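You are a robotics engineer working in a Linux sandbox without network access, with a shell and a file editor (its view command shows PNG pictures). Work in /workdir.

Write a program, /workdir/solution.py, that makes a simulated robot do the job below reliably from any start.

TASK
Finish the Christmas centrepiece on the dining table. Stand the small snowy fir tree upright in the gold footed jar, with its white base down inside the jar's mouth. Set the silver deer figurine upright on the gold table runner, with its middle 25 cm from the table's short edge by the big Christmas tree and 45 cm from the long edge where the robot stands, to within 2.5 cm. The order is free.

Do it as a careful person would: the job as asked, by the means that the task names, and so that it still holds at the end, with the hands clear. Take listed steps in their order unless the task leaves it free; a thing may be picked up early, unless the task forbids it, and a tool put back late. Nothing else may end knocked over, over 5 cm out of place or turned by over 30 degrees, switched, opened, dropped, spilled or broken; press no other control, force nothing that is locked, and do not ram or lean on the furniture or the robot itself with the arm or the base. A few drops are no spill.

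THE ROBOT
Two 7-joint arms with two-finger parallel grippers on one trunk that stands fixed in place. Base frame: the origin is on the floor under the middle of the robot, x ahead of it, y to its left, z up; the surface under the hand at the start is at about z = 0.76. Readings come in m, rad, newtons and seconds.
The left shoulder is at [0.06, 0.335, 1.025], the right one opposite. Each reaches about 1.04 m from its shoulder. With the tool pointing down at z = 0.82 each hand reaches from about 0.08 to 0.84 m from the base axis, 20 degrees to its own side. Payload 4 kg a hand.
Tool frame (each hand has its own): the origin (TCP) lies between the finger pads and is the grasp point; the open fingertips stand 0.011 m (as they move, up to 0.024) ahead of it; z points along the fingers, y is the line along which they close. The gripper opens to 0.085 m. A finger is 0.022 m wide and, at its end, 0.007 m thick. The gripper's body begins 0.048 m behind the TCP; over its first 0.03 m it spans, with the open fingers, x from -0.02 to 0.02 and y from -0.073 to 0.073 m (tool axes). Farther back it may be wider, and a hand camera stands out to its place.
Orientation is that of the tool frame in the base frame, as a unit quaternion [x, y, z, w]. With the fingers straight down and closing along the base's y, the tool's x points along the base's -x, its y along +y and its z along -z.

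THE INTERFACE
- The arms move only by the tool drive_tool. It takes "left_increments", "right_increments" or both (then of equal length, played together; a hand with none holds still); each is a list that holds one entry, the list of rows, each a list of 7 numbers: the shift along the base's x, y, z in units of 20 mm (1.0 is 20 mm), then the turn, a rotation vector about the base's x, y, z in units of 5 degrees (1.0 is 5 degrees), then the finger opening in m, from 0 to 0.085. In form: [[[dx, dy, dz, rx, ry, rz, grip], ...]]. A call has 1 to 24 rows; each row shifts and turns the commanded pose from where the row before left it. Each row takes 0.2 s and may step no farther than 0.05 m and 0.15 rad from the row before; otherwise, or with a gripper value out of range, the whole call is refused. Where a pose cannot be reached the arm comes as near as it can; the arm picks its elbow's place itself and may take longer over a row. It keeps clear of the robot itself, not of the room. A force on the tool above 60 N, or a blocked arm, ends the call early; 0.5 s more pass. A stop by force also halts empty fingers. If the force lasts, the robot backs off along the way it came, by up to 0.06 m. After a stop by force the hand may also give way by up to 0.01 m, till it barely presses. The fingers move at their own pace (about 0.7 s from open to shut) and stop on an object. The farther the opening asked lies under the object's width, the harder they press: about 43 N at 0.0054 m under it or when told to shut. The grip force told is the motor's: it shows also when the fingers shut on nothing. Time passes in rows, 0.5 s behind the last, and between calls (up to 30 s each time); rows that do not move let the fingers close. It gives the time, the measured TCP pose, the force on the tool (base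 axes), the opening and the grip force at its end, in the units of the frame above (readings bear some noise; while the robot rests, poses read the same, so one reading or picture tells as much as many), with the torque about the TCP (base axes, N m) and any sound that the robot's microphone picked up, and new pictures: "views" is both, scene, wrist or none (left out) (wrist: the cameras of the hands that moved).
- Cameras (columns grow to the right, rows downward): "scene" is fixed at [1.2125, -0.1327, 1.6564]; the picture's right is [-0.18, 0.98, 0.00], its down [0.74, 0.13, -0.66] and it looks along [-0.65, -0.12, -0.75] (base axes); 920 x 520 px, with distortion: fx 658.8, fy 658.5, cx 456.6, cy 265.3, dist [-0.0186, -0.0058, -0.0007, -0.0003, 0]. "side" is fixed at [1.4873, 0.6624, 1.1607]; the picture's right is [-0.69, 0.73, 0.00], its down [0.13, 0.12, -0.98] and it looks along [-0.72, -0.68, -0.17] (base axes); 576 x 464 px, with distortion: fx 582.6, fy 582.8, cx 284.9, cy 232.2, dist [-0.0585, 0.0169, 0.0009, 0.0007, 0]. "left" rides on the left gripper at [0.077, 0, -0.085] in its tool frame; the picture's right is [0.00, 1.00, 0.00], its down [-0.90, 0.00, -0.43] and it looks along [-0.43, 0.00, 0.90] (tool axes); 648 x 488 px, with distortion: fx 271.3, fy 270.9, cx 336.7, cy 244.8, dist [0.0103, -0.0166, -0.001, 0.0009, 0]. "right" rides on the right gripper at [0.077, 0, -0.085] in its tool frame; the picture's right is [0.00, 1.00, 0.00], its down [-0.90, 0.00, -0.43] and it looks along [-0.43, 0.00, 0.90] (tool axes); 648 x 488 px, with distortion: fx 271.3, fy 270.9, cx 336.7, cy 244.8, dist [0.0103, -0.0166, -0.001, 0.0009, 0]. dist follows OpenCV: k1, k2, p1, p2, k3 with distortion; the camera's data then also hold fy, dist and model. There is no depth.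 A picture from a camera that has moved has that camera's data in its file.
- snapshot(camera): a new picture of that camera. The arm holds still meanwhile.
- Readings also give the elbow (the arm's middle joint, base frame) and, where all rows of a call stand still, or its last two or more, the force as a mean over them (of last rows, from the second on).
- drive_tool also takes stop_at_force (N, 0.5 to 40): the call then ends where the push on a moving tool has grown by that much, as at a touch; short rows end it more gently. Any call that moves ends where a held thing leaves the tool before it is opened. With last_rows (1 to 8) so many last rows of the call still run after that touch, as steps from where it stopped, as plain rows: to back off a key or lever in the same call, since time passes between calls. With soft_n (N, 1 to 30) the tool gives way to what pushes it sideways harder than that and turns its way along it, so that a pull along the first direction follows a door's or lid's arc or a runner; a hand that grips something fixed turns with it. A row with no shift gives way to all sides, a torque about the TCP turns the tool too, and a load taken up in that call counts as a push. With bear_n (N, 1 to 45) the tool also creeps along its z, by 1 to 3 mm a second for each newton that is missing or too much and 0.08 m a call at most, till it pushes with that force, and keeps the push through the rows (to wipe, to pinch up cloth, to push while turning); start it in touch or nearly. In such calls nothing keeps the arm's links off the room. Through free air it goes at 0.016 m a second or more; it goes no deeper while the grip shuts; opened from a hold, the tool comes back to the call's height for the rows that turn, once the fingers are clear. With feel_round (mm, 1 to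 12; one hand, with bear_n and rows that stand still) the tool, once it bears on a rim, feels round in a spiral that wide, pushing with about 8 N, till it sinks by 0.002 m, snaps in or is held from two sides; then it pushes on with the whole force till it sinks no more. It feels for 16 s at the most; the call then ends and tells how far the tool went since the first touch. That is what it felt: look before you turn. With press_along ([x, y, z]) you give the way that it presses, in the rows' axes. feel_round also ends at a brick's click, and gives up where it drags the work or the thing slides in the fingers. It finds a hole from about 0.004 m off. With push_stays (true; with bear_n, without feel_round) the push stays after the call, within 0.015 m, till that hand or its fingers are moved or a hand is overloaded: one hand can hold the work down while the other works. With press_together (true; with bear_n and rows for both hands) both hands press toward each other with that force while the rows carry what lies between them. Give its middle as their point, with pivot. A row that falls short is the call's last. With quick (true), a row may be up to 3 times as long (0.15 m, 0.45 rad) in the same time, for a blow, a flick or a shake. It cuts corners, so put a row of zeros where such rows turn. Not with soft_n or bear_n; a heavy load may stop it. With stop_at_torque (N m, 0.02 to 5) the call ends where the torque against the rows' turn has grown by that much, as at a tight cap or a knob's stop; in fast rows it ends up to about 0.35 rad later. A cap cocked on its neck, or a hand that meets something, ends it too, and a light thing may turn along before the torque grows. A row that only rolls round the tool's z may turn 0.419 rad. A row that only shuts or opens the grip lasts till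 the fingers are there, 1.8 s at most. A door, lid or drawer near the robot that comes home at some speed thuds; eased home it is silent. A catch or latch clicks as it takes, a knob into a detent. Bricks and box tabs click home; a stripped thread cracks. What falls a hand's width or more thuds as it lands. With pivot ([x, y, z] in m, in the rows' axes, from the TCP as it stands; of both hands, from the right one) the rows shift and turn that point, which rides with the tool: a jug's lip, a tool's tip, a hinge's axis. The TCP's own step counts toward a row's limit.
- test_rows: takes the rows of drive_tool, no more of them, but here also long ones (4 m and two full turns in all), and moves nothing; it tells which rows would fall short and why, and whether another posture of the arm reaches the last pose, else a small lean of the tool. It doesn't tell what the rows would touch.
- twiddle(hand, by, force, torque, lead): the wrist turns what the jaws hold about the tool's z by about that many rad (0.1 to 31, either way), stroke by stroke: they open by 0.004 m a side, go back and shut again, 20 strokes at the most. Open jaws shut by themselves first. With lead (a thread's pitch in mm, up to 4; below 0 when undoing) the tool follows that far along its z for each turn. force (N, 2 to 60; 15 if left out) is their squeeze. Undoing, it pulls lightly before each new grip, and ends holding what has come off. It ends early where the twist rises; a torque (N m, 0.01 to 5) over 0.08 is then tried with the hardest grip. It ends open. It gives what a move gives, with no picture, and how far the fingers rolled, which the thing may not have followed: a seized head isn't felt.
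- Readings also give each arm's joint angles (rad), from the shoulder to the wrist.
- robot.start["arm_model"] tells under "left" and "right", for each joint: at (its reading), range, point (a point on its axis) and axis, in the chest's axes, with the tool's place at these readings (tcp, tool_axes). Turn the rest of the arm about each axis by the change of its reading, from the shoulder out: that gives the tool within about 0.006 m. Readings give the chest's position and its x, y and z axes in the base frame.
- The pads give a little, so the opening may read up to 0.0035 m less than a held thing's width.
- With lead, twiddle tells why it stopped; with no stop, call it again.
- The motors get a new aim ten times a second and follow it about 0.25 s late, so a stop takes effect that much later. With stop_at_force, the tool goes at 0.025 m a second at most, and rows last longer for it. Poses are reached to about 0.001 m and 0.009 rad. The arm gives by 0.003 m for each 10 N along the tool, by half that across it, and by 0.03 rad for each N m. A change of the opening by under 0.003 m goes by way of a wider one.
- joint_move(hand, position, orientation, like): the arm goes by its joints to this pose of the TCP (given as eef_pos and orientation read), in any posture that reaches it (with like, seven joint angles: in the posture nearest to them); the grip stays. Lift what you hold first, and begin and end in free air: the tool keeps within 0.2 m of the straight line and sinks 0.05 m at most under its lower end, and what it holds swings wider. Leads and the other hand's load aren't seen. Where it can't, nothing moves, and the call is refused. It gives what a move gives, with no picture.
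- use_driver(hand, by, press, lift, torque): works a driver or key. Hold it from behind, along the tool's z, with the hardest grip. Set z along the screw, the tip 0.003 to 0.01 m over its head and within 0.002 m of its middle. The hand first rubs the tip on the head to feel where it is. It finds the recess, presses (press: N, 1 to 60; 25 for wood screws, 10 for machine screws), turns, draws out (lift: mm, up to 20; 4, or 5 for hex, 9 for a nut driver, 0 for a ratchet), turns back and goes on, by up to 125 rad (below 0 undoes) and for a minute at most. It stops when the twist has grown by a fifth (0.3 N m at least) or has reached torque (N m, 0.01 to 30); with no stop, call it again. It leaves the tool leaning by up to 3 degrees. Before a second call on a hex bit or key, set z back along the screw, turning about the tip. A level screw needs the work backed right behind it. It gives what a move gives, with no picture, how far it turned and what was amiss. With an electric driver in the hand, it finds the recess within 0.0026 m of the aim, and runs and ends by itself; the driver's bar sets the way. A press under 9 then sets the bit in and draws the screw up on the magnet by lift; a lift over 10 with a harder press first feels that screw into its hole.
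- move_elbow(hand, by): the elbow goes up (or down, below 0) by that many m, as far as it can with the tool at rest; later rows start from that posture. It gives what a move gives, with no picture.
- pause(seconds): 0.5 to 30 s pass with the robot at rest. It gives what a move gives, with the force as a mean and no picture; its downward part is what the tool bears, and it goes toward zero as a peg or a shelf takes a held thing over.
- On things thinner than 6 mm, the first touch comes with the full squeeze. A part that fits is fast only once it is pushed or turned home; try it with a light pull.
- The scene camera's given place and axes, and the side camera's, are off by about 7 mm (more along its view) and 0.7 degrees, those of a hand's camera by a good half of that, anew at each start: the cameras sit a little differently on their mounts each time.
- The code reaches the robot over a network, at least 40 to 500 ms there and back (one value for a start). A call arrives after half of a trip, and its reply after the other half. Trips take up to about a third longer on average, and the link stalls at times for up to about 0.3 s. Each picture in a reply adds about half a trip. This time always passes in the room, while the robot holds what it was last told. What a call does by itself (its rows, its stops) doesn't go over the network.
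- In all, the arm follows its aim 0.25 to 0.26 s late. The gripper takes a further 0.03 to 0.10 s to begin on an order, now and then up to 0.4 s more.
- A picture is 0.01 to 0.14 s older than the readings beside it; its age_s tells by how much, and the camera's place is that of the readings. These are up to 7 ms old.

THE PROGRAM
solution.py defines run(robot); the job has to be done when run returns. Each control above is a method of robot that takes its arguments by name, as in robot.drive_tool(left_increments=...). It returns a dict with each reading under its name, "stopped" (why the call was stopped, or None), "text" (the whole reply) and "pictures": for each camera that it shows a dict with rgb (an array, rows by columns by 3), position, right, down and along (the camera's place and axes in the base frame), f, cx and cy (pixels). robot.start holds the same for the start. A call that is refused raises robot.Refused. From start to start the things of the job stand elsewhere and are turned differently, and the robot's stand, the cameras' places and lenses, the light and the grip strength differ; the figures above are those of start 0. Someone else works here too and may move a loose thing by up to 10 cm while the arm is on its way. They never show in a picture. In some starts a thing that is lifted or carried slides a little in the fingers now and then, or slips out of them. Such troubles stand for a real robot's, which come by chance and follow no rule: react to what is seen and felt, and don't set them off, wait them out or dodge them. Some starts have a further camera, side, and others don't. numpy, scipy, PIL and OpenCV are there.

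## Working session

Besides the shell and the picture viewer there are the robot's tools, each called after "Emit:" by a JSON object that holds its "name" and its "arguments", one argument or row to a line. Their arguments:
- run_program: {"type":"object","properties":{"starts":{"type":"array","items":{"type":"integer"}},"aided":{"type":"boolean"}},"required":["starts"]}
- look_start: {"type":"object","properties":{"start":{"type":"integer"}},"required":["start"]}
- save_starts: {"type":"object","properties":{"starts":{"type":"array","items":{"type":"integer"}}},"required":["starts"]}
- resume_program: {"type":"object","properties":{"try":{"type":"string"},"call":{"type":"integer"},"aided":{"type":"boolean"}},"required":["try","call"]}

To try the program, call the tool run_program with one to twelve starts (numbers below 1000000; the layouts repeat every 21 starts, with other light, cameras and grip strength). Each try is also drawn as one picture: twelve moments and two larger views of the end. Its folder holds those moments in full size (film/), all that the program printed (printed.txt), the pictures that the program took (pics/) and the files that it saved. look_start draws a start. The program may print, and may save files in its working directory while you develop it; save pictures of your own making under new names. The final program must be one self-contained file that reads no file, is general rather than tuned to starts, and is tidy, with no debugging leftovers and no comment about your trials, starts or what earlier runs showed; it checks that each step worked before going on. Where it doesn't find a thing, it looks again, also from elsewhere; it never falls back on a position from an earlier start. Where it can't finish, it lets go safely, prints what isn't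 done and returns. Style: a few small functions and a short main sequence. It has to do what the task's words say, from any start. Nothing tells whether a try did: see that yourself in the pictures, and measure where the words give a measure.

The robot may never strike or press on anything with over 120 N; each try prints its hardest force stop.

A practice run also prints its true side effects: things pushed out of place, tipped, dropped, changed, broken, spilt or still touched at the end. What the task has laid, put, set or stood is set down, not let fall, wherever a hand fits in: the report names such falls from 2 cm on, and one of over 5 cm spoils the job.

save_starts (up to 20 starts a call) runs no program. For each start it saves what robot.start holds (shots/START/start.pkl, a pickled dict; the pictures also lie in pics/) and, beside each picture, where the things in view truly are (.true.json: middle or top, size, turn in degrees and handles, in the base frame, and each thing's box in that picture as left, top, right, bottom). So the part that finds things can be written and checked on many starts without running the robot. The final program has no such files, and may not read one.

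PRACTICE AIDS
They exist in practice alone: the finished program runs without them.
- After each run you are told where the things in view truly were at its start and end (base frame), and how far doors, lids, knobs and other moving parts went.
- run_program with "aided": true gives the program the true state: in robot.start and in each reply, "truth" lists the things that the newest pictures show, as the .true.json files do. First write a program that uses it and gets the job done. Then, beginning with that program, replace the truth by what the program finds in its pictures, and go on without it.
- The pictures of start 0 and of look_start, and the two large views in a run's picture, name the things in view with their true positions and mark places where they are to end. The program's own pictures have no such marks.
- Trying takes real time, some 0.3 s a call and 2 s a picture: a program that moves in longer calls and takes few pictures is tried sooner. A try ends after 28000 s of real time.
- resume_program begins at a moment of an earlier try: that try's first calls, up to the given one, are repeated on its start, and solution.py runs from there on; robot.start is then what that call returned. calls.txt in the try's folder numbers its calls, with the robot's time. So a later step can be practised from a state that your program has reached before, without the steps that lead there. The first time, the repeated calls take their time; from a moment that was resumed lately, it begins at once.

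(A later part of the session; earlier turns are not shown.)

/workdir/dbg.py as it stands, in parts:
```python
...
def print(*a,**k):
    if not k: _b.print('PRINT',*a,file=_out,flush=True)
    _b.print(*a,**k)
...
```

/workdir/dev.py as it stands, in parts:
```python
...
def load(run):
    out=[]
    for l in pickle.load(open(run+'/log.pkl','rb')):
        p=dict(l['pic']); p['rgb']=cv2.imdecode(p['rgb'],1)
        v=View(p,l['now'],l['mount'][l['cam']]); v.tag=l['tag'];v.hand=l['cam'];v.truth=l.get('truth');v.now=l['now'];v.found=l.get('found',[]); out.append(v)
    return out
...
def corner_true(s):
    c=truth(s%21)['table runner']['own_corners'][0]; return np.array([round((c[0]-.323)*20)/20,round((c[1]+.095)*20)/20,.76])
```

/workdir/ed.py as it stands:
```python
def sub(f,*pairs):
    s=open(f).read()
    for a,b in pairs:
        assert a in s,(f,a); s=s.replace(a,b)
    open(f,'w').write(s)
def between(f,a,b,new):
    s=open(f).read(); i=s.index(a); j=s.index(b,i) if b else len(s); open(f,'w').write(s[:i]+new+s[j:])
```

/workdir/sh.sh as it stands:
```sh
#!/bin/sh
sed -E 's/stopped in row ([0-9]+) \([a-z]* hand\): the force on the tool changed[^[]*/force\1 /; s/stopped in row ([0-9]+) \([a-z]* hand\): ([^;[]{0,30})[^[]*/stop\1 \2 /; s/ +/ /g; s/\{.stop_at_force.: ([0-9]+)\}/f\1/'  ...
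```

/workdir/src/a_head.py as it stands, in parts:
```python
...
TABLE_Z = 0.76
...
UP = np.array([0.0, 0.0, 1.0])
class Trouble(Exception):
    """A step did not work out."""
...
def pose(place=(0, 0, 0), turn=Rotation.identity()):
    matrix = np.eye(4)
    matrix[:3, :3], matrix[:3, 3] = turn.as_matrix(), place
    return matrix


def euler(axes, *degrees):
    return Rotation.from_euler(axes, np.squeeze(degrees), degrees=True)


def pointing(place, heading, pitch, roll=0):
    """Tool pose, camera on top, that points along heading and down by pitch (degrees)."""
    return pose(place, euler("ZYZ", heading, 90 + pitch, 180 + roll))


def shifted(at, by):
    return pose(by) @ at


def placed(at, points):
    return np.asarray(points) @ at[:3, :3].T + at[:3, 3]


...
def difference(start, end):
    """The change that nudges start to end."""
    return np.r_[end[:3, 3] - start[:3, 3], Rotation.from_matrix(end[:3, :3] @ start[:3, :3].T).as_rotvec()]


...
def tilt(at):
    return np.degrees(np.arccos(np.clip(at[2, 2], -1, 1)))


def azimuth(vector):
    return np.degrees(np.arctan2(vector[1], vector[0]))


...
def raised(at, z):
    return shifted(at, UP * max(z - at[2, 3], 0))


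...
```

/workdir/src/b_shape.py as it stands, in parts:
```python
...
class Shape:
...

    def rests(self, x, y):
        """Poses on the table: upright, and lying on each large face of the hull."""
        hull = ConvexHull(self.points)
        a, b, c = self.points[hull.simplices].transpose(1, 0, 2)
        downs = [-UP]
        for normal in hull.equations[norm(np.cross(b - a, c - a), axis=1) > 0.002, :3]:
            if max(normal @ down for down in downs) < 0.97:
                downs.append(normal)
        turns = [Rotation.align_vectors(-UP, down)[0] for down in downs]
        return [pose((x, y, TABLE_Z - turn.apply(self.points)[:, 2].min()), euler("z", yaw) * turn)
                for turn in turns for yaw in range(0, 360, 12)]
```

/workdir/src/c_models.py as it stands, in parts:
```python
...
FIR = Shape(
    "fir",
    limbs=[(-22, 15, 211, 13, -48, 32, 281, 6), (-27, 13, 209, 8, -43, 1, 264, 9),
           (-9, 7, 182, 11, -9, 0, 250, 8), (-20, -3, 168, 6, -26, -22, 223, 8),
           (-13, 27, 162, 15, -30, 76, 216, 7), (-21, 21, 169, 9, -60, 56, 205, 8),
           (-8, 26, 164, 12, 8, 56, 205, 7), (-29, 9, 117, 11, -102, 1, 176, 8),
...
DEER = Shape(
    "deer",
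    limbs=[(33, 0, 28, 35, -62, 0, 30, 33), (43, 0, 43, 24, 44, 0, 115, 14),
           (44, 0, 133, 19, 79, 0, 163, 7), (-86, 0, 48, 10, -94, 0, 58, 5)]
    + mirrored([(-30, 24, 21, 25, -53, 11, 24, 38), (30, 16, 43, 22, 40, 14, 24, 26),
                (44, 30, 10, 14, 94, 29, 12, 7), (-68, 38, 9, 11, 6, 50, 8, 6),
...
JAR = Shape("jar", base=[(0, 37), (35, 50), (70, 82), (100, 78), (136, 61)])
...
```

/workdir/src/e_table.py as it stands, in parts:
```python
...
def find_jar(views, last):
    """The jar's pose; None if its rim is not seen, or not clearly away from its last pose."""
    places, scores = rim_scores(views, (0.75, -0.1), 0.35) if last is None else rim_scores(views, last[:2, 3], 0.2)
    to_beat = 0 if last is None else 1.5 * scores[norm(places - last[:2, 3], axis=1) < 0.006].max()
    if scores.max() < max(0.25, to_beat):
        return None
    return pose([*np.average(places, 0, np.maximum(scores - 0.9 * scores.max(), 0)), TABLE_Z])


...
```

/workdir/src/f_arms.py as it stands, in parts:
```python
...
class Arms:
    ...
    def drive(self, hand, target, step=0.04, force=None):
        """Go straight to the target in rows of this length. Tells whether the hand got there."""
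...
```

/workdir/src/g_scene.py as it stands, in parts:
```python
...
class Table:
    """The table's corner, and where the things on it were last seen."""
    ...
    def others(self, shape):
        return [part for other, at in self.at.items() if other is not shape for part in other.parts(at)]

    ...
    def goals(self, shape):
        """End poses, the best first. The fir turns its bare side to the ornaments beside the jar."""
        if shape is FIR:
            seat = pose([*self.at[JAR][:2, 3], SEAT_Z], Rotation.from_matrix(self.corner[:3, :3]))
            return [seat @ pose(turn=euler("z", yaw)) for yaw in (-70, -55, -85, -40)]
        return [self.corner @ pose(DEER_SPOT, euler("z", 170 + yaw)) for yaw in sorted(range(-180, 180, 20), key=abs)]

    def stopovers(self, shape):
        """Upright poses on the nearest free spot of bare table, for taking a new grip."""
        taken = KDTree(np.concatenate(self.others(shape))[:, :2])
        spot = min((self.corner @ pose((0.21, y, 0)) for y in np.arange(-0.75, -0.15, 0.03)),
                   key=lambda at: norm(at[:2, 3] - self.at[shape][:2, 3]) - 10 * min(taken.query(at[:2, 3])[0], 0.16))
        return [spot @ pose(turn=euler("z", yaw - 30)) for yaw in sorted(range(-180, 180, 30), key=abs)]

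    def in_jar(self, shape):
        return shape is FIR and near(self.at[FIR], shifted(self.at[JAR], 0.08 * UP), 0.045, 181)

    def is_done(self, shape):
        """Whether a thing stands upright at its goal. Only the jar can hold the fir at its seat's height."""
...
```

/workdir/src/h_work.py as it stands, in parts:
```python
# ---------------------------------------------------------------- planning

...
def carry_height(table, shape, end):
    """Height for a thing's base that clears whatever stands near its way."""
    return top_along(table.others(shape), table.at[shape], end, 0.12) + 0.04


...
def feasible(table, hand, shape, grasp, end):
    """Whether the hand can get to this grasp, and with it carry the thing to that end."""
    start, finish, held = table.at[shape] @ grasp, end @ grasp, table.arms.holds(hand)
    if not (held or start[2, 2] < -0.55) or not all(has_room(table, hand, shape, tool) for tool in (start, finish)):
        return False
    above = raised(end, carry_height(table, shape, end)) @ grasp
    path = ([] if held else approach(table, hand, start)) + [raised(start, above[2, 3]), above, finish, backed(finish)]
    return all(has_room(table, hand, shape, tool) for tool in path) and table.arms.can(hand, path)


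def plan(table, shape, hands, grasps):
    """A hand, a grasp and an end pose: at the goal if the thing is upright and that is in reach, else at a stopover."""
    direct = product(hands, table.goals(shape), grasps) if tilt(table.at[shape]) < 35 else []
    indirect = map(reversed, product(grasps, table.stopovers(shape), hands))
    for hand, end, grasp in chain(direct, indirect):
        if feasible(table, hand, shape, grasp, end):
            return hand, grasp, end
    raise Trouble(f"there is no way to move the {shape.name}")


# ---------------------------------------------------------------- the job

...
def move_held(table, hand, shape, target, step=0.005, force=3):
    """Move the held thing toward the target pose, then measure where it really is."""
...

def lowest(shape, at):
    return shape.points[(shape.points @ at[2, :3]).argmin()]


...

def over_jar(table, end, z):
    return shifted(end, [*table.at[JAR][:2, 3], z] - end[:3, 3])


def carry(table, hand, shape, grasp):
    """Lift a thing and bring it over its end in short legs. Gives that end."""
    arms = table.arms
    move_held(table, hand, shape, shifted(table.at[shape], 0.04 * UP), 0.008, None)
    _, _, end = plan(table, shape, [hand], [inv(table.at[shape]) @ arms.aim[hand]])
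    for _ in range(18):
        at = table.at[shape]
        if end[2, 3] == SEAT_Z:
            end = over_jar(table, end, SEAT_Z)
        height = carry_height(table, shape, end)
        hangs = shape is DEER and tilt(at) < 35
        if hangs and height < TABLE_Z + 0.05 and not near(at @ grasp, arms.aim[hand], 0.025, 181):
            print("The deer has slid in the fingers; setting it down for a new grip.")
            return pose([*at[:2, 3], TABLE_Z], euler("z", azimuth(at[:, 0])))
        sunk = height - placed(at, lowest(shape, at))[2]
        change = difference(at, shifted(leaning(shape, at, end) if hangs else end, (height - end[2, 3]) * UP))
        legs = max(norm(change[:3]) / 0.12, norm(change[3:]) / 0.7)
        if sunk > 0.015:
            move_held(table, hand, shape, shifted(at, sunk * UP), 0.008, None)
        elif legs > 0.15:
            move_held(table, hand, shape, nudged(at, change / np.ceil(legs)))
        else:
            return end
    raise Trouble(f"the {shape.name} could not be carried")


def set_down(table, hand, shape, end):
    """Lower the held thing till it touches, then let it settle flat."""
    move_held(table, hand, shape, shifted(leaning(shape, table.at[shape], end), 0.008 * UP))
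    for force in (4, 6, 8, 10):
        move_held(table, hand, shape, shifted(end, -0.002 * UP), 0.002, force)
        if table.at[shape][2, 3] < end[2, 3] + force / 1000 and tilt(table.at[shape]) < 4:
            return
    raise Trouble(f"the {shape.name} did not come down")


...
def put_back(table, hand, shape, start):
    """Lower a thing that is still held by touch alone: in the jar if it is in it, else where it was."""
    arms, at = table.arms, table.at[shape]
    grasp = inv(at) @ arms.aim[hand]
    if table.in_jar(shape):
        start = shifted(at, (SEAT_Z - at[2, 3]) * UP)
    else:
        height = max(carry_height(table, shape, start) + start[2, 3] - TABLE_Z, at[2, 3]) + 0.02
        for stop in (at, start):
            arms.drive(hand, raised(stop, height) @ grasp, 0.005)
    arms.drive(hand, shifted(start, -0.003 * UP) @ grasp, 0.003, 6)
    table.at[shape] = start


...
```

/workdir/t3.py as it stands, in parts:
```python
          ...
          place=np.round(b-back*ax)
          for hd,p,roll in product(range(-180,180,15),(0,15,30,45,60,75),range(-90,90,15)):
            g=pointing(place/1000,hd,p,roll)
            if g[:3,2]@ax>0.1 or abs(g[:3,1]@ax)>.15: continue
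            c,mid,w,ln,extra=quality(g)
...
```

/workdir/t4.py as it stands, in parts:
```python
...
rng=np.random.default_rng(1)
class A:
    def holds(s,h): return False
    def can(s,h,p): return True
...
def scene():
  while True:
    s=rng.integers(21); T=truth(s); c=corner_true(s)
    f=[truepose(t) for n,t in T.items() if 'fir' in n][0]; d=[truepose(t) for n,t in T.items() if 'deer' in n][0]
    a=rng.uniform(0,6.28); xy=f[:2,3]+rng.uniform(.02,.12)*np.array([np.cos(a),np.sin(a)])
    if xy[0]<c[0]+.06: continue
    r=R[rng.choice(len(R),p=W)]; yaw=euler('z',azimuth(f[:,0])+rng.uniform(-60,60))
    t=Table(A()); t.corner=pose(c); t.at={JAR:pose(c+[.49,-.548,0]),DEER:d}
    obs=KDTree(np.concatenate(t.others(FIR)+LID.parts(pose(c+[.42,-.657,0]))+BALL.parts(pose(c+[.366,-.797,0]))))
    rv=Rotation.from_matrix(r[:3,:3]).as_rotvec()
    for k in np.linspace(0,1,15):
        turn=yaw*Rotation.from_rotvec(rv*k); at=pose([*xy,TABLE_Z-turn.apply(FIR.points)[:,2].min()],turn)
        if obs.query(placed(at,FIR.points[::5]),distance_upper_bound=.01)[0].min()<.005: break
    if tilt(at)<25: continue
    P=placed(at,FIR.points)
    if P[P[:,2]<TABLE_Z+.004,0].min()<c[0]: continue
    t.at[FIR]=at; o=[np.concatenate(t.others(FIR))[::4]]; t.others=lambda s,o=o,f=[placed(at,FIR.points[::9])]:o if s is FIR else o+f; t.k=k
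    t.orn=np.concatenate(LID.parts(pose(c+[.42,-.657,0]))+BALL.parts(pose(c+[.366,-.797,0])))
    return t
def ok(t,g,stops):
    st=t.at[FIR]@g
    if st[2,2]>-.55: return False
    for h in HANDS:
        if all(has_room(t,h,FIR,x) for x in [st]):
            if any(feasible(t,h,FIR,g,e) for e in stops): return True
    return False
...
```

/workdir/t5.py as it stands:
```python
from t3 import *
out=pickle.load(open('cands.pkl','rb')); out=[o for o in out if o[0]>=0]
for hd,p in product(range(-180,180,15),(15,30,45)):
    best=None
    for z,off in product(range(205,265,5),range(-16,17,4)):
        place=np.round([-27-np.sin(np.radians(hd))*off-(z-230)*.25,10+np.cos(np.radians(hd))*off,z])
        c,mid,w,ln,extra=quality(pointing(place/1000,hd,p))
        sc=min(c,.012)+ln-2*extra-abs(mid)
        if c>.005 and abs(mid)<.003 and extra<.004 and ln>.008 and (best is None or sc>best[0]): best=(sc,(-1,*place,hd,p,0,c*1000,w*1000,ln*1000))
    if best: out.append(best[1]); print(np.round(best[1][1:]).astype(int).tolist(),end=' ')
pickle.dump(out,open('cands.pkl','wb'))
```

Emit:
{"name": "run_program", "arguments": {
  "starts": [0,1,3,7,10,11,14,15],
  "aided": true
}}

```text
start 0: the program ran to its end; ended at 299 s after 191 calls; force stops 0; side effects: none; picture: runs/017_start0/film.png
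truly, at the start (base frame, m): small snowy fir tree middle [0.553, -0.172, 0.905], turned -90.0 degrees; jar top [0.84, -0.198, 0.803], turned -90.0 degrees; deer figurine middle [0.418, 0.036, 0.844], turned -90.0 degrees; table runner middle [0.846, -0.663, 0.761], its own corners [[0.673, 0.255, 0.761], [0.672, -1.577, 0.761], [1.017, -1.579, 0.761], [1.017, 0.252, 0.761]], 100% lying open; glitter bauble middle [0.496, 0.463, 1.035], turned -11.0 degrees; hammered ball ornament middle [0.716, -0.447, 0.798], turned -120.0 degrees; jar lid middle [0.77, -0.307, 0.816], turned -50.0 degrees
truly, at the end (base frame, m): small snowy fir tree middle [0.752, 0.075, 0.826], turned -149.0 degrees; jar top [0.84, -0.198, 0.803], turned -90.0 degrees; deer figurine middle [0.418, 0.036, 0.844], turned -90.0 degrees; table runner middle [0.846, -0.663, 0.761], its own corners [[0.673, 0.255, 0.761], [0.672, -1.577, 0.761], [1.017, -1.579, 0.761], [1.017, 0.252, 0.761]], 100% lying open
Trying again: the fir is not in the fingers

start 1: the program ran to its end; ended at 257 s after 132 calls; force stops 0; side effects: none; picture: runs/017_start1/film.png
truly, at the start (base frame, m): small snowy fir tree middle [0.453, -0.172, 0.905], turned -90.0 degrees; deer figurine middle [0.309, 0.179, 0.844], turned -90.0 degrees; table runner middle [0.746, -0.663, 0.761], its own corners [[0.572, 0.255, 0.761], [0.572, -1.576, 0.761], [0.917, -1.579, 0.761], [0.917, 0.252, 0.761]], 100% lying open; glitter bauble middle [0.396, 0.463, 1.035], turned -11.0 degrees; jar lid middle [0.67, -0.307, 0.816], turned -50.0 degrees; footed jar middle [0.74, -0.198, 0.829], turned -90.0 degrees; pine sprig middle [0.781, -0.353, 0.913], turned -115.0 degrees; hammered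 ball ornament middle [0.616, -0.447, 0.798], turned -120.0 degrees
truly, at the end (base frame, m): small snowy fir tree middle [0.629, 0.079, 0.84], turned -91.0 degrees; jar top [0.74, -0.198, 0.803], turned -90.0 degrees; deer figurine middle [0.309, 0.179, 0.844], turned -90.0 degrees; table runner middle [0.746, -0.663, 0.761], its own corners [[0.572, 0.255, 0.761], [0.572, -1.576, 0.761], [0.917, -1.579, 0.761], [0.917, 0.252, 0.761]], 100% lying open; glitter bauble middle [0.396, 0.463, 1.035], turned -11.0 degrees; bauble middle [0.532, 0.601, 1.322], turned 10.0 degrees; bauble middle [0.302, 0.613, 1.229], turned -31.0 degrees; glitter bauble middle [0.37, 0.613, 1.346], turned -20.0 degrees

start 3: the program ran to its end; ended at 873 s after 609 calls; force stops 0; side effects: none; picture: runs/017_start3/film.png
truly, at the start (base frame, m): small snowy fir tree middle [0.503, -0.172, 0.905], turned -90.0 degrees; jar top [0.79, -0.198, 0.803], turned -90.0 degrees; deer figurine middle [0.355, 0.128, 0.844], turned -90.0 degrees; table runner middle [0.796, -0.663, 0.761], its own corners [[0.623, 0.255, 0.761], [0.622, -1.577, 0.761], [0.967, -1.579, 0.761], [0.967, 0.252, 0.761]], 100% lying open; glitter bauble middle [0.446, 0.463, 1.035], turned -11.0 degrees; bauble middle [0.344, 0.561, 0.912], turned -28.0 degrees; jar lid middle [0.72, -0.307, 0.816], turned -50.0 degrees; footed jar middle [0.79, -0.198, 0.829], turned -90.0 degrees
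truly, at the end (base frame, m): small snowy fir tree middle [0.786, -0.17, 0.968], turned -70.0 degrees; deer figurine middle [0.355, 0.128, 0.844], turned -90.0 degrees; table runner middle [0.796, -0.663, 0.761], its own corners [[0.623, 0.255, 0.761], [0.622, -1.577, 0.761], [0.967, -1.579, 0.761], [0.967, 0.252, 0.761]], 100% lying open; glitter bauble middle [0.446, 0.463, 1.035], turned -11.0 degrees; bauble middle [0.352, 0.613, 1.229], turned -31.0 degrees; bauble middle [0.582, 0.601, 1.322], turned 10.0 degrees

start 7: the program ran to its end; ended at 670 s after 348 calls; force stops 0; side effects: none; picture: runs/017_start7/film.png
truly, at the start (base frame, m): small snowy fir tree middle [0.503, -0.072, 0.905], turned -90.0 degrees; jar top [0.79, -0.098, 0.803], turned -90.0 degrees; deer figurine middle [0.348, 0.153, 0.844], turned -90.0 degrees; table runner middle [0.796, -0.563, 0.761], its own corners [[0.623, 0.355, 0.761], [0.622, -1.477, 0.761], [0.967, -1.479, 0.761], [0.967, 0.352, 0.761]], 100% lying open; glitter bauble middle [0.446, 0.563, 1.035], turned -11.0 degrees; jar lid middle [0.72, -0.207, 0.816], turned -50.0 degrees; pine sprig middle [0.831, -0.253, 0.913], turned -115.0 degrees; hammered ball ornament middle [0.666, -0.347, 0.798], turned -120.0 degrees; footed jar middle [0.79, -0.098, 0.829], turned -90.0 degrees; tuft of snow batting middle [0.816, -0.282, 0.823]; toy sleigh middle [0.807, -0.299, 0.831], turned -115.0 degrees; bauble middle [0.344, 0.661, 0.912], turned -28.0 degrees; marbled platter middle [0.754, -0.509, 0.986], turned -87.0 degrees
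truly, at the end (base frame, m): small snowy fir tree middle [0.784, -0.072, 0.966], turned -70.0 degrees; deer figurine middle [0.348, 0.153, 0.844], turned -90.0 degrees; table runner middle [0.796, -0.563, 0.761], its own corners [[0.623, 0.355, 0.761], [0.622, -1.477, 0.761], [0.967, -1.479, 0.761], [0.967, 0.352, 0.761]], 100% lying open; glitter bauble middle [0.446, 0.563, 1.035], turned -11.0 degrees

start 10: the program ran to its end; ended at 707 s after 372 calls; force stops 0; side effects: none; picture: runs/017_start10/film.png
truly, at the start (base frame, m): small snowy fir tree middle [0.421, -0.178, 0.905], turned 74.0 degrees; jar top [0.79, -0.148, 0.803], turned -90.0 degrees; deer figurine middle [0.373, 0.056, 0.844], turned -90.0 degrees; table runner middle [0.796, -0.613, 0.761], its own corners [[0.622, 0.305, 0.761], [0.622, -1.526, 0.761], [0.967, -1.529, 0.761], [0.967, 0.302, 0.761]], 100% lying open; glitter bauble middle [0.446, 0.513, 1.035], turned -11.0 degrees; hammered ball ornament middle [0.666, -0.397, 0.798], turned -120.0 degrees; jar lid middle [0.72, -0.257, 0.816], turned -50.0 degrees
truly, at the end (base frame, m): small snowy fir tree middle [0.783, -0.121, 0.968], turned -70.0 degrees; deer figurine middle [0.373, 0.056, 0.844], turned -90.0 degrees; table runner middle [0.796, -0.613, 0.761], its own corners [[0.622, 0.305, 0.761], [0.622, -1.526, 0.761], [0.967, -1.529, 0.761], [0.967, 0.302, 0.761]], 100% lying open; glitter bauble middle [0.446, 0.513, 1.035], turned -11.0 degrees; bauble middle [0.352, 0.663, 1.229], turned -31.0 degrees

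start 11: the program ran to its end; ended at 162 s after 82 calls; force stops 0; side effects: none; picture: runs/017_start11/film.png
truly, at the start (base frame, m): small snowy fir tree middle [0.502, -0.173, 0.905], turned -90.0 degrees; jar top [0.79, -0.198, 0.803], turned -90.0 degrees; deer figurine middle [0.367, 0.028, 0.844], turned -90.0 degrees; table runner middle [0.796, -0.663, 0.761], its own corners [[0.623, 0.255, 0.761], [0.622, -1.577, 0.761], [0.967, -1.579, 0.761], [0.967, 0.252, 0.761]], 100% lying open; glitter bauble middle [0.446, 0.463, 1.035], turned -11.0 degrees; jar lid middle [0.72, -0.307, 0.816], turned -50.0 degrees; footed jar middle [0.79, -0.198, 0.829], turned -90.0 degrees; hammered ball ornament middle [0.666, -0.447, 0.798], turned -120.0 degrees; pine sprig middle [0.831, -0.353, 0.913], turned -115.0 degrees; tuft of snow batting middle [0.816, -0.382, 0.823]; toy sleigh middle [0.807, -0.399, 0.831], turned -115.0 degrees
truly, at the end (base frame, m): small snowy fir tree middle [0.655, -0.078, 0.825], turned 147.0 degrees; jar top [0.79, -0.198, 0.803], turned -90.0 degrees; deer figurine middle [0.367, 0.028, 0.844], turned -90.0 degrees; table runner middle [0.796, -0.663, 0.761], its own corners [[0.623, 0.255, 0.761], [0.622, -1.577, 0.761], [0.967, -1.579, 0.761], [0.967, 0.252, 0.761]], 100% lying open; glitter bauble middle [0.446, 0.463, 1.035], turned -11.0 degrees; bauble middle [0.352, 0.613, 1.229], turned -31.0 degrees; glitter bauble middle [0.42, 0.613, 1.346], turned -20.0 degrees

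start 14: the program ran to its end; ended at 839 s after 410 calls; force stops 0; side effects: none; picture: runs/017_start14/film.png
truly, at the start (base frame, m): small snowy fir tree middle [0.453, -0.172, 0.905], turned -90.0 degrees; jar top [0.74, -0.198, 0.803], turned -90.0 degrees; deer figurine middle [0.339, 0.091, 0.844], turned -90.0 degrees; table runner middle [0.746, -0.663, 0.761], its own corners [[0.573, 0.255, 0.761], [0.572, -1.577, 0.761], [0.917, -1.579, 0.761], [0.917, 0.252, 0.761]], 100% lying open; jar lid middle [0.67, -0.307, 0.816], turned -50.0 degrees; hammered ball ornament middle [0.616, -0.447, 0.798], turned -120.0 degrees; pine sprig middle [0.781, -0.353, 0.913], turned -115.0 degrees; glitter bauble middle [0.396, 0.463, 1.035], turned -11.0 degrees; footed jar middle [0.74, -0.198, 0.829], turned -90.0 degrees; tuft of snow batting middle [0.766, -0.382, 0.823]; toy sleigh middle [0.757, -0.399, 0.831], turned -115.0 degrees; marbled platter middle [0.704, -0.609, 0.986], turned -87.0 degrees; plate easel middle [0.677, -0.61, 0.925], turned -87.0 degrees
truly, at the end (base frame, m): small snowy fir tree middle [0.734, -0.171, 0.967], turned -70.0 degrees; deer figurine middle [0.339, 0.091, 0.844], turned -90.0 degrees; table runner middle [0.746, -0.663, 0.761], its own corners [[0.573, 0.255, 0.761], [0.572, -1.577, 0.761], [0.917, -1.579, 0.761], [0.917, 0.252, 0.761]], 100% lying open; glitter bauble middle [0.396, 0.463, 1.035], turned -11.0 degrees; bauble middle [0.532, 0.601, 1.322], turned 10.0 degrees; bauble middle [0.302, 0.613, 1.229], turned -31.0 degrees; glitter bauble middle [0.37, 0.613, 1.346], turned -20.0 degrees

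start 15: the program ran to its end; ended at 539 s after 363 calls; force stops 0; side effects: none; picture: runs/017_start15/film.png
truly, at the start (base frame, m): small snowy fir tree middle [0.471, -0.126, 0.905], turned 76.0 degrees; jar top [0.79, -0.098, 0.803], turned -90.0 degrees; deer figurine middle [0.377, 0.283, 0.844], turned -90.0 degrees; table runner middle [0.796, -0.563, 0.761], its own corners [[0.623, 0.355, 0.761], [0.622, -1.477, 0.761], [0.967, -1.479, 0.761], [0.967, 0.352, 0.761]], 100% lying open; glitter bauble middle [0.446, 0.563, 1.035], turned -11.0 degrees; bauble middle [0.344, 0.661, 0.912], turned -28.0 degrees; jar lid middle [0.72, -0.207, 0.816], turned -50.0 degrees; hammered ball ornament middle [0.666, -0.347, 0.798], turned -120.0 degrees; pine sprig middle [0.831, -0.253, 0.913], turned -115.0 degrees
truly, at the end (base frame, m): small snowy fir tree middle [0.785, -0.07, 0.968], turned -70.0 degrees; deer figurine middle [0.376, 0.283, 0.844], turned -91.0 degrees; table runner middle [0.796, -0.563, 0.761], its own corners [[0.623, 0.355, 0.761], [0.622, -1.477, 0.761], [0.967, -1.479, 0.761], [0.967, 0.352, 0.761]], 100% lying open; glitter bauble middle [0.446, 0.563, 1.035], turned -11.0 degrees
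```

```bash
cd /workdir; for s in 0 1 3 7 10 11 14 15; do echo "== $s"; sed -n '/TOPPLE/,$p' runs/017_start$s/out.txt | awk '/TOPPLE/{print} /LOCATE/&&($3>3){print} /PLAN/{n++; if(n==1)print} /PRINT/{print} /HELD/{if(n<=2)print}' | head -12 | ./sh.sh 112; done; sed -n '/TOPPLE/,$p' runs/017_start0/out.txt | grep -B9 PRINT | grep -v shot | ./sh.sh 130
```

```text
== 0
TOPPLE 75.0
LOCATE fir 4 [ 0.56 -0.135 0.803] yaw -142 tilt 71.7 q 0.93 1.6s
PLAN fir left grasp [-0.025 0.002 0.23 ] hd -165 p 30 end [ 0.56 -0.192 0.76 ] yaw 90 tilt 0.0
HELD 204 fir [ 0.611 -0.112 0.795] yaw -116 tilt 59.7 | grasp [-0.024 0. 0.229] hd -162 p 44 0.0556 40.1 -0.18 q
HELD 211 fir [ 0.624 -0.077 0.784] yaw -103 tilt 45.9 | grasp [-0.021 0.001 0.23 ] hd -159 p 59 0.0554 37.8 -0.1
HELD 219 fir [ 0.627 -0.068 0.815] yaw -100 tilt 42.5 | grasp [-0.024 0. 0.231] hd -157 p 62 0.0554 37.6 -0.85 q
HELD 233 fir [ 0.616 -0.089 0.807] yaw -137 tilt 38.7 | grasp [-0.024 -0. 0.231] hd -157 p 63 0.0554 37.5 -1.0 q
HELD 246 fir [ 0.604 -0.117 0.808] yaw -170 tilt 33.2 | grasp [-0.022 -0.001 0.231] hd -158 p 63 0.0554 37.5 -0.
PRINT Trying again: the fir is not in the fingers
LOCATE fir 4 [ 0.726 -0.07 0.808] yaw -149 tilt 72.5 q 0.88 1.6s
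== 1
TOPPLE -100.0
LOCATE fir 4 [0.502 0.014 0.839] yaw -117 tilt 106.3 q 0.53 14.4s
LOCATE fir 10 [0.488 0.039 0.82 ] yaw -90 tilt 92.1 q 0.90 6.4s
LOCATE deer 10 [0.309 0.18 0.759] yaw -90 tilt 0.3 q 0.95 3.1s
== 3
TOPPLE 75.0
LOCATE fir 4 [ 0.506 -0.145 0.8 ] yaw -141 tilt 71.2 q 0.93 2.1s
PLAN fir left grasp [-0.025 0.002 0.23 ] hd -165 p 30 end [ 0.51 -0.132 0.76 ] yaw 90 tilt 0.0
HELD 218 fir [ 0.556 -0.138 0.831] yaw -125 tilt 69.0 | grasp [-0.025 0. 0.23 ] hd -163 p 34 0.0549 28.0 -0.68 q
HELD 233 fir [ 0.569 -0.128 0.808] yaw -155 tilt 59.4 | grasp [-0.022 -0.001 0.227] hd -161 p 40 0.0549 27.4 -0.
HELD 240 fir [ 0.569 -0.127 0.833] yaw -155 tilt 59.3 | grasp [-0.023 -0.001 0.227] hd -161 p 41 0.0549 27.7 -0.
HELD 254 fir [ 0.556 -0.13 0.826] yaw 178 tilt 49.2 | grasp [-0.022 -0.001 0.226] hd -161 p 41 0.0549 27.7 -0.82
HELD 269 fir [ 0.543 -0.128 0.817] yaw 150 tilt 34.9 | grasp [-0.021 -0. 0.226] hd -161 p 41 0.0549 28.5 -0.74 q
HELD 283 fir [ 0.527 -0.132 0.811] yaw 121 tilt 18.6 | grasp [-0.021 -0. 0.226] hd -161 p 41 0.0549 27.5 -0.8 q 
HELD 297 fir [ 0.512 -0.134 0.799] yaw 90 tilt 0.8 | grasp [-0.021 -0. 0.227] hd -161 p 42 0.0549 27.8 -0.93 q 0
HELD 305 fir [ 0.512 -0.132 0.769] yaw 90 tilt 1.2 | grasp [-0.021 -0. 0.227] hd -161 p 42 0.0549 27.6 -0.94 q 0
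HELD 312 fir [ 0.512 -0.131 0.759] yaw 90 tilt 0.5 | grasp [-0.021 -0. 0.227] hd -161 p 42 0.0549 27.4 2.71 q 0.
== 7
TOPPLE -100.0
LOCATE fir 4 [ 0.527 -0.194 0.823] yaw 127 tilt 95.0 q 0.86 1.5s
PLAN fir right grasp [-0.034 0.014 0.257] hd 5 p 15 end [ 0.51 -0.181 0.76 ] yaw -30 tilt 0.0
HELD 255 fir [ 0.543 -0.199 0.871] yaw 74 tilt 96.5 | grasp [-0.031 0.013 0.257] hd -3 p 14 0.0436 35.2 -1.1 q 0
HELD 271 fir [ 0.53 -0.184 0.896] yaw -17 tilt 86.7 | grasp [-0.037 0.015 0.262] hd -8 p 2 0.0436 35.4 -0.72 q 0
HELD 298 fir [ 0.547 -0.237 0.826] yaw -58 tilt 45.3 | grasp [-0.033 0.015 0.258] hd -3 p 17 0.0436 35.2 -0.78 q
HELD 314 fir [ 0.528 -0.225 0.812] yaw -43 tilt 21.5 | grasp [-0.029 0.014 0.26 ] hd -5 p 18 0.0436 35.1 -0.95 q
HELD 329 fir [ 0.504 -0.205 0.798] yaw -31 tilt 2.3 | grasp [-0.029 0.014 0.26 ] hd -4 p 16 0.0436 34.8 -0.58 q 
HELD 339 fir [ 0.509 -0.209 0.772] yaw -30 tilt 3.3 | grasp [-0.031 0.015 0.257] hd -5 p 15 0.0436 35.2 -0.9 q 0
HELD 350 fir [ 0.51 -0.21 0.759] yaw -30 tilt 0.4 | grasp [-0.031 0.015 0.258] hd -5 p 15 0.0436 35.3 0.18 q 0.8
LOCATE fir 4 [ 0.512 -0.215 0.759] yaw -30 tilt 1.3 q 0.89 1.3s
LOCATE fir 4 [ 0.79 -0.096 0.821] yaw -70 tilt 1.0 q 0.92 1.9s
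== 10
TOPPLE -100.0
LOCATE fir 4 [ 0.433 -0.207 0.801] yaw 24 tilt 72.6 q 0.86 1.8s
PLAN fir right grasp [-0.025 0.002 0.23 ] hd -165 p 30 end [ 0.51 -0.2 0.76] yaw -150 tilt 0.0
HELD 261 fir [ 0.374 -0.211 0.818] yaw 46 tilt 65.5 | grasp [-0.021 -0. 0.227] hd -161 p 38 0.0549 39.2 -0.88 q 
HELD 271 fir [ 0.373 -0.211 0.837] yaw 47 tilt 65.4 | grasp [-0.021 -0.001 0.227] hd -161 p 38 0.0549 39.3 -0.97
HELD 289 fir [ 0.4 -0.209 0.826] yaw 104 tilt 60.2 | grasp [-0.022 0. 0.228] hd -160 p 38 0.0549 39.4 -0.74 q 0.
HELD 306 fir [ 0.428 -0.205 0.819] yaw 154 tilt 50.2 | grasp [-0.022 0.001 0.227] hd -160 p 38 0.0549 39.3 -0.81
HELD 323 fir [ 0.456 -0.206 0.812] yaw -175 tilt 35.1 | grasp [-0.022 0.001 0.227] hd -160 p 39 0.0549 39.0 -0.8
HELD 340 fir [ 0.483 -0.201 0.807] yaw -148 tilt 18.6 | grasp [-0.021 0.001 0.228] hd -160 p 38 0.0549 39.4 -1.0
HELD 357 fir [ 0.512 -0.203 0.801] yaw -119 tilt 0.2 | grasp [-0.021 0.001 0.228] hd -160 p 38 0.0549 39.1 -0.96
HELD 368 fir [ 0.511 -0.198 0.767] yaw -120 tilt 0.2 | grasp [-0.021 0. 0.228] hd -160 p 39 0.0549 38.9 -1.06 q 
HELD 378 fir [ 0.511 -0.198 0.76 ] yaw -120 tilt 0.4 | grasp [-0.021 0.001 0.228] hd -160 p 39 0.0549 39.4 3.16 
== 11
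TOPPLE -29.999999999999996
LOCATE fir 4 [ 0.513 -0.118 0.8 ] yaw 147 tilt 70.8 q 0.92 1.7s
== 14
TOPPLE -100.0
LOCATE fir 4 [ 0.448 -0.338 0.766] yaw 150 tilt 8.7 q 0.49 15.0s
LOCATE fir 10 [ 0.456 -0.296 0.822] yaw 145 tilt 94.7 q 0.90 6.2s
LOCATE deer 10 [0.337 0.092 0.759] yaw -90 tilt 0.3 q 0.96 3.0s
PLAN fir right grasp [-0.025 0.008 0.235] hd 55 p 15 end [ 0.459 -0.281 0.76 ] yaw -0 tilt 0.0
HELD 372 fir [ 0.462 -0.296 0.865] yaw 144 tilt 95.0 | grasp [-0.026 0.006 0.233] hd 55 p 15 0.0504 28.4 -1.01 q
HELD 389 fir [ 0.466 -0.29 0.852] yaw -48 tilt 76.3 | grasp [-0.025 0.007 0.233] hd 55 p 16 0.0504 27.9 -0.87 q 
HELD 415 fir [ 0.469 -0.296 0.822] yaw -33 tilt 49.0 | grasp [-0.028 0.007 0.235] hd 56 p 17 0.0504 28.4 -0.82 q
HELD 438 fir [ 0.457 -0.284 0.815] yaw -15 tilt 26.9 | grasp [-0.027 0.006 0.234] hd 54 p 16 0.0504 28.1 -0.84 q
HELD 455 fir [ 0.457 -0.278 0.8 ] yaw -1 tilt 0.8 | grasp [-0.027 0.005 0.235] hd 54 p 16 0.0501 28.2 -0.84 q 0.
HELD 466 fir [ 0.457 -0.279 0.769] yaw 0 tilt 1.5 | grasp [-0.027 0.005 0.235] hd 54 p 16 0.0501 28.5 -0.8 q 0.8
HELD 477 fir [ 0.459 -0.281 0.759] yaw 0 tilt 0.1 | grasp [-0.027 0.005 0.235] hd 54 p 17 0.0501 27.2 0.44 q 0.9
== 15
TOPPLE 50.0
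LOCATE fir 4 [0.468 0.029 0.826] yaw -54 tilt 95.4 q 0.94 2.3s
PLAN fir left grasp [-0.034 0.014 0.257] hd 5 p 15 end [0.51 0.026 0.76 ] yaw -0 tilt 0.0
HELD 210 fir [0.453 0.033 0.868] yaw -128 tilt 96.2 | grasp [-0.034 0.015 0.255] hd -6 p 14 0.0435 32.7 -0.83 q 
HELD 224 fir [0.479 0.03 0.848] yaw -11 tilt 77.0 | grasp [-0.029 0.014 0.254] hd -6 p 17 0.0435 32.6 -0.75 q 0.
HELD 239 fir [0.488 0.026 0.837] yaw -18 tilt 55.9 | grasp [-0.028 0.014 0.253] hd -10 p 16 0.0435 32.3 -0.7 q 0
HELD 254 fir [0.485 0.046 0.823] yaw -36 tilt 32.0 | grasp [-0.025 0.013 0.253] hd -13 p 10 0.0435 30.7 -0.93 q 
HELD 266 fir [0.496 0.034 0.812] yaw -48 tilt 16.9 | grasp [-0.027 0.012 0.253] hd -12 p 10 0.0435 31.0 -0.99 q 
HELD 276 fir [0.506 0.042 0.797] yaw -58 tilt 3.9 | grasp [-0.027 0.011 0.254] hd -13 p 6 0.044 30.9 -0.91 q 0.9
HELD 285 fir [0.51 0.027 0.77 ] yaw -60 tilt 3.9 | grasp [-0.027 0.011 0.255] hd -13 p 6 0.044 29.8 -0.7 q 0.94
HELD 293 fir [0.508 0.024 0.766] yaw -61 tilt 3.7 | grasp [-0.027 0.011 0.255] hd -13 p 6 0.044 30.2 -0.85 q 0.9
HELD 301 fir [0.503 0.008 0.763] yaw -62 tilt 3.2 | grasp [-0.026 0.01 0.255] hd -13 p 6 0.044 29.9 -0.96 q 0.94
LOCATE fir 2 [ 0.616 -0.089 0.807] yaw -137 tilt 38.7 q 0.85 0.3s
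HELD 233 fir [ 0.616 -0.089 0.807] yaw -137 tilt 38.7 | grasp [-0.024 -0. 0.231] hd -157 p 63 0.0554 37.5 -1.0 q 0.85
 242 left [0.646 0.013 0.996] hd -45 p 68 OK [ 1.7 -1. 0.3 -0.1 0. 0.2] F [0.4, -0.2, -0.5] gap 0.0554 q [ 0.2 0.7 -0.5 1.2 0.2 1.
 243 right [ 0.457 -0.3 1.172] hd 52 p 35 OK [-0.2 0.1 0. 0.1 -0.1 -0.2] F [-0.4, 0.0, -0.4] gap 0.0853 q [ 1.1 -0.5 1.3 1.9 -0.5 
LOCATE fir 2 [ 0.604 -0.117 0.808] yaw -170 tilt 33.2 q 0.84 0.4s
HELD 246 fir [ 0.604 -0.117 0.808] yaw -170 tilt 33.2 | grasp [-0.022 -0.001 0.231] hd -158 p 63 0.0554 37.5 -0.66 q 0.84
 256 left [ 0.654 -0.065 1.015] hd -51 p 65 FAIL stop10 the held thing left the tool [ 0.6 7.3 -4.1 -1. 1.4 3.9] F [0.6, 0.2, 1.0]
PRINT Trying again: the fir is not in the fingers
```

```bash
cd /workdir; for r in 015_start109 015_start110 016_start121; do grep -E "HELD" runs/$r/out.txt | head -7 | sed -E 's/.*\| grasp//; s/ +/ /g' | awk '{printf "%s %s/%s %s; ",$(NF-9),$(NF-7),$(NF-5),$(NF-4)}'; echo; done; for s in 0 1 11; do tail -40 runs/017_start$s/calls.txt | grep -c test_rows; done; tail -2 runs/017_start11/calls.txt | cut -c1-200; cat > t7.py <<'E'
from t4 import *
C=pickle.load(open('cands.pkl','rb'))
G=[[pointing(np.array(c[1:4])/1000,c[4],c[5],c[6]+r) for r in (0,180)] for c in C]
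np.set_printoptions(precision=2)
for s in (0,1,11):
    V=load('runs/017_start%d'%s); F=[f for v in V for f in v.found]; t=Table(A())
    c=corner_true(s); t.corner=pose(c); t.at={JAR:pose(c+[.49,-.548,0])}
    for f in F: t.at[FIR if f[0]=='fir' else DEER]=f[2][0]
    st=t.stopovers(FIR); at=t.at[FIR]
    print(s,'dir',azimuth(at[:,2]),'side',azimuth(-at[2,:3]),[i for i,g in enumerate(FIR.grasps) if ok(t,g,st)])
    print([np.round(c[:8]).astype(int).tolist() for c,gg in zip(C,G) if ok(t,gg[0],st)][:12])
E
python t7.py
```

```text
0.231] 82/43 0.0449; 0.229] 83/43 0.0451; 0.229] 83/44 0.0451; 0.227] 81/44 0.0451; 0.226] 81/43 0.0451; 0.226] 81/43 0.0451; 0.225] 81/43 0.0451; 
0.223] 161/64 0.0538; 0.221] 160/64 0.0538; ] 161/65 0.0538; 0.221] 160/65 0.0538; 0.221] 160/65 0.0538; 0.221] 159/65 0.0538; 0.222] 159/64 0.0538; 
0.221] 163/61 0.0539; ] 162/62 0.0536; 0.221] 161/62 0.0536; 0.221] 162/62 0.0536; 0.221] 162/62 0.0536; 0.221] 162/62 0.0536; 0.232] 66/44 0.0475; 
0
0
0
81 161.3 s drive_tool
82 162.1 s joint_move
0 dir 85.6101295014831 side -157.1273365884432 []
[[14, -15, -84, 175, -180, 15, -45, 13], [14, -15, -84, 175, 150, 30, -60, 12], [14, -15, -84, 175, 165, 15, -45, 10], [-1, -34, 10, 260, 150, 15, 0, 17], [-1, -34, 10, 260, 150, 30, 0, 21], [-1, -34, 10, 260, 165, 15, 0, 17], [-1, -34, 10, 260, 165, 30, 0, 19]]
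1 dir 13.056566657808899 side 8.961258277192771 []
[]
11 dir 21.034254586045908 side -155.89582300625852 []
[[12, 28, 98, 166, -150, 15, 60, 8], [12, 26, 89, 161, -135, 15, 45, 14], [14, -15, -84, 175, -180, 15, -45, 13], [14, -15, -84, 175, 150, 30, -60, 12], [14, -15, -84, 175, 165, 15, -45, 10], [-1, -34, 10, 260, 150, 15, 0, 17]]
```

```bash
cd /workdir; python - <<'E'
from ed import *
sub('src/b_shape.py',('''    def rests(self''','''    def lowest(self, at):
        return self.points[(self.points @ at[2, :3]).argmin()]

    def lifted(self, at, z):
        """The pose moved up or down till the lowest point is at height z."""
        return shifted(at, (z - placed(at, self.lowest(at))[2]) * UP)

    def leaning(self, at, end):
        """The pose, leaning like at, from which the thing rolls about its lowest point onto end."""
        pivot = self.lowest(at)
        return end @ pose(pivot, Rotation.align_vectors(end[2, :3], at[2, :3])[0]) @ pose(-pivot)

    def rests(self'''),('''        return [pose((x, y, TABLE_Z - turn.apply(self.points)[:, 2].min()), euler("z", yaw) * turn)
''','''        return [self.lifted(pose((x, y, 0), euler("z", yaw) * turn), TABLE_Z)
'''))
between('src/g_scene.py','    def stopovers','    def in_jar','''    def stopovers(self, shape):
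        """Poses on the nearest free spot of bare table, for a new grip: upright ones and lying ones."""
        at, taken = self.at[shape], KDTree(np.concatenate(self.others(shape))[:, :2])
        middle = placed(at, shape.core).mean(0)[:2]
        spot = min((self.corner @ pose((0.21, y, 0)) for y in np.arange(-0.75, -0.15, 0.03)),
                   key=lambda spot: norm(spot[:2, 3] - middle) - 10 * min(taken.query(spot[:2, 3])[0], 0.2))
        lying = pose(turn=euler("z", -azimuth(at[:, 2]))) @ shifted(at, [*-middle, -TABLE_Z])
        return ([spot @ pose(turn=euler("z", yaw - 30)) for yaw in sorted(range(-180, 180, 30), key=abs)],
                [spot @ pose(turn=euler("z", yaw)) @ lying for yaw in (90, -90, 60, -60, 120, -120, 30, -30)])

''')
between('src/h_work.py','def lowest','def over_jar','')
between('src/h_work.py','def plan','# ------','''def plan(table, shape, hands, grasps):
    """A hand, a grasp and an end pose: the goal if the thing is upright and that is in reach, else a stopover."""
    direct = product(hands, table.goals(shape), grasps) if tilt(table.at[shape]) < 35 else []
    indirect = [map(reversed, product(grasps, ends, hands)) for ends in table.stopovers(shape)]
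    for hand, end, grasp in chain(direct, *indirect):
        if feasible(table, hand, shape, grasp, end):
            return hand, grasp, end
    raise Trouble(f"there is no way to move the {shape.name}")


''') if 0 else None
s=open('src/h_work.py').read(); i=s.index('def plan'); j=s.index('# ------',i)
open('src/h_work.py','w').write(s[:i]+'''def plan(table, shape, hands, grasps):
    """A hand, a grasp and an end pose: the goal if the thing is upright and that is in reach, else a stopover."""
    direct = product(hands, table.goals(shape), grasps) if tilt(table.at[shape]) < 35 else []
    indirect = [map(reversed, product(grasps, ends, hands)) for ends in table.stopovers(shape)]
    for hand, end, grasp in chain(direct, *indirect):
        if feasible(table, hand, shape, grasp, end):
            return hand, grasp, end
    raise Trouble(f"there is no way to move the {shape.name}")


'''+s[j:])
sub('src/h_work.py',("above = raised(end, carry_height(table, shape, end)) @ grasp","above = shape.lifted(end, carry_height(table, shape, end)) @ grasp"),
('''        sunk = height - placed(at, lowest(shape, at))[2]
        change = difference(at, shifted(leaning(shape, at, end) if hangs else end, (height - end[2, 3]) * UP))
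''','''        change = difference(at, shape.lifted(shape.leaning(at, end) if hangs else end, height))
'''),('''        if sunk > 0.015:
            move_held(table, hand, shape, shifted(at, sunk * UP), 0.008, None)
''','''        if shape.lifted(at, height)[2, 3] > at[2, 3] + 0.015:
            move_held(table, hand, shape, shape.lifted(at, height), 0.008, None)
'''),
("shifted(leaning(shape, table.at[shape], end), 0.008 * UP)","shifted(shape.leaning(table.at[shape], end), 0.008 * UP)"),
("and tilt(table.at[shape]) < 4:","and tilt(table.at[shape] @ inv(end)) < 4:"),
('''        height = max(carry_height(table, shape, start) + start[2, 3] - TABLE_Z, at[2, 3]) + 0.02
        for stop in (at, start):
            arms.drive(hand, raised(stop, height) @ grasp, 0.005)
''','''        for stop in (at, start):
            arms.drive(hand, shape.lifted(stop, carry_height(table, shape, start) + 0.02) @ grasp, 0.005)
'''),("Height for a thing's base","Height for a thing's underside"))
sub('t5.py',("(15,30,45)):","(-45,-30,-15,0,15,30,45)):"),("range(205,265,5)","range(205,270,5)"),("; print(np.round(best[1][1:]).astype(int).tolist(),end=' ')",""))
sub('t3.py',("(0,15,30,45,60,75)","(-45,-30,-15,0,15,30,45,60,75)"),("g[:3,2]@ax>0.1","g[:3,2]@ax>0.55"))
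sub('t4.py',("rng.uniform(.02,.12)","rng.uniform(.02,SPREAD)"),("class A:","SPREAD=.25\nclass A:"),("if xy[0]<c[0]+.06: continue","if xy[0]<c[0]+.06 or xy[1]<c[1]-.75: continue"),("else .6","else 1.5"))
E
python t3.py >/dev/null; python t5.py; cat > t7.py <<'E'
from t4 import *
C=pickle.load(open('cands.pkl','rb')); print(len(C))
G=[pointing(np.array(c[1:4])/1000,c[4],c[5],c[6]) for c in C]
M=[]
for _ in range(250):
    t=scene(); a,b=t.stopovers(FIR)
    if not any(ok(t,g,a+b) for g in FIR.grasps): M.append([ok(t,g,a+b) for g in G])
M=np.array(M); print(M.sum(1))
left=np.ones(len(M),bool)
for _ in range(7):
    j=(M[left].sum(0)+np.array(C)[:,7]/20).argmax(); print(np.round(C[j]).astype(int),M[left,j].sum()); left&=~M[:,j]
E
time python t7.py
```

```text
355
[ 7 20 14 14 16 28]
[  7 -96   2 171 -30 -30  30   8  17  23] 4
[  12   28   98  166 -135  -15   30   35   12   25] 1
[ 15 -63 -76 174  30  15  30  22  17  18] 1
[  12   28   98  166 -120    0   30   36   13   22] 0
[  12   28   98  166 -120    0   30   36   13   22] 0
[  12   28   98  166 -120    0   30   36   13   22] 0
[  12   28   98  166 -120    0   30   36   13   22] 0
real	0m19.746s
user	0m19.856s
sys	0m0.072s
```

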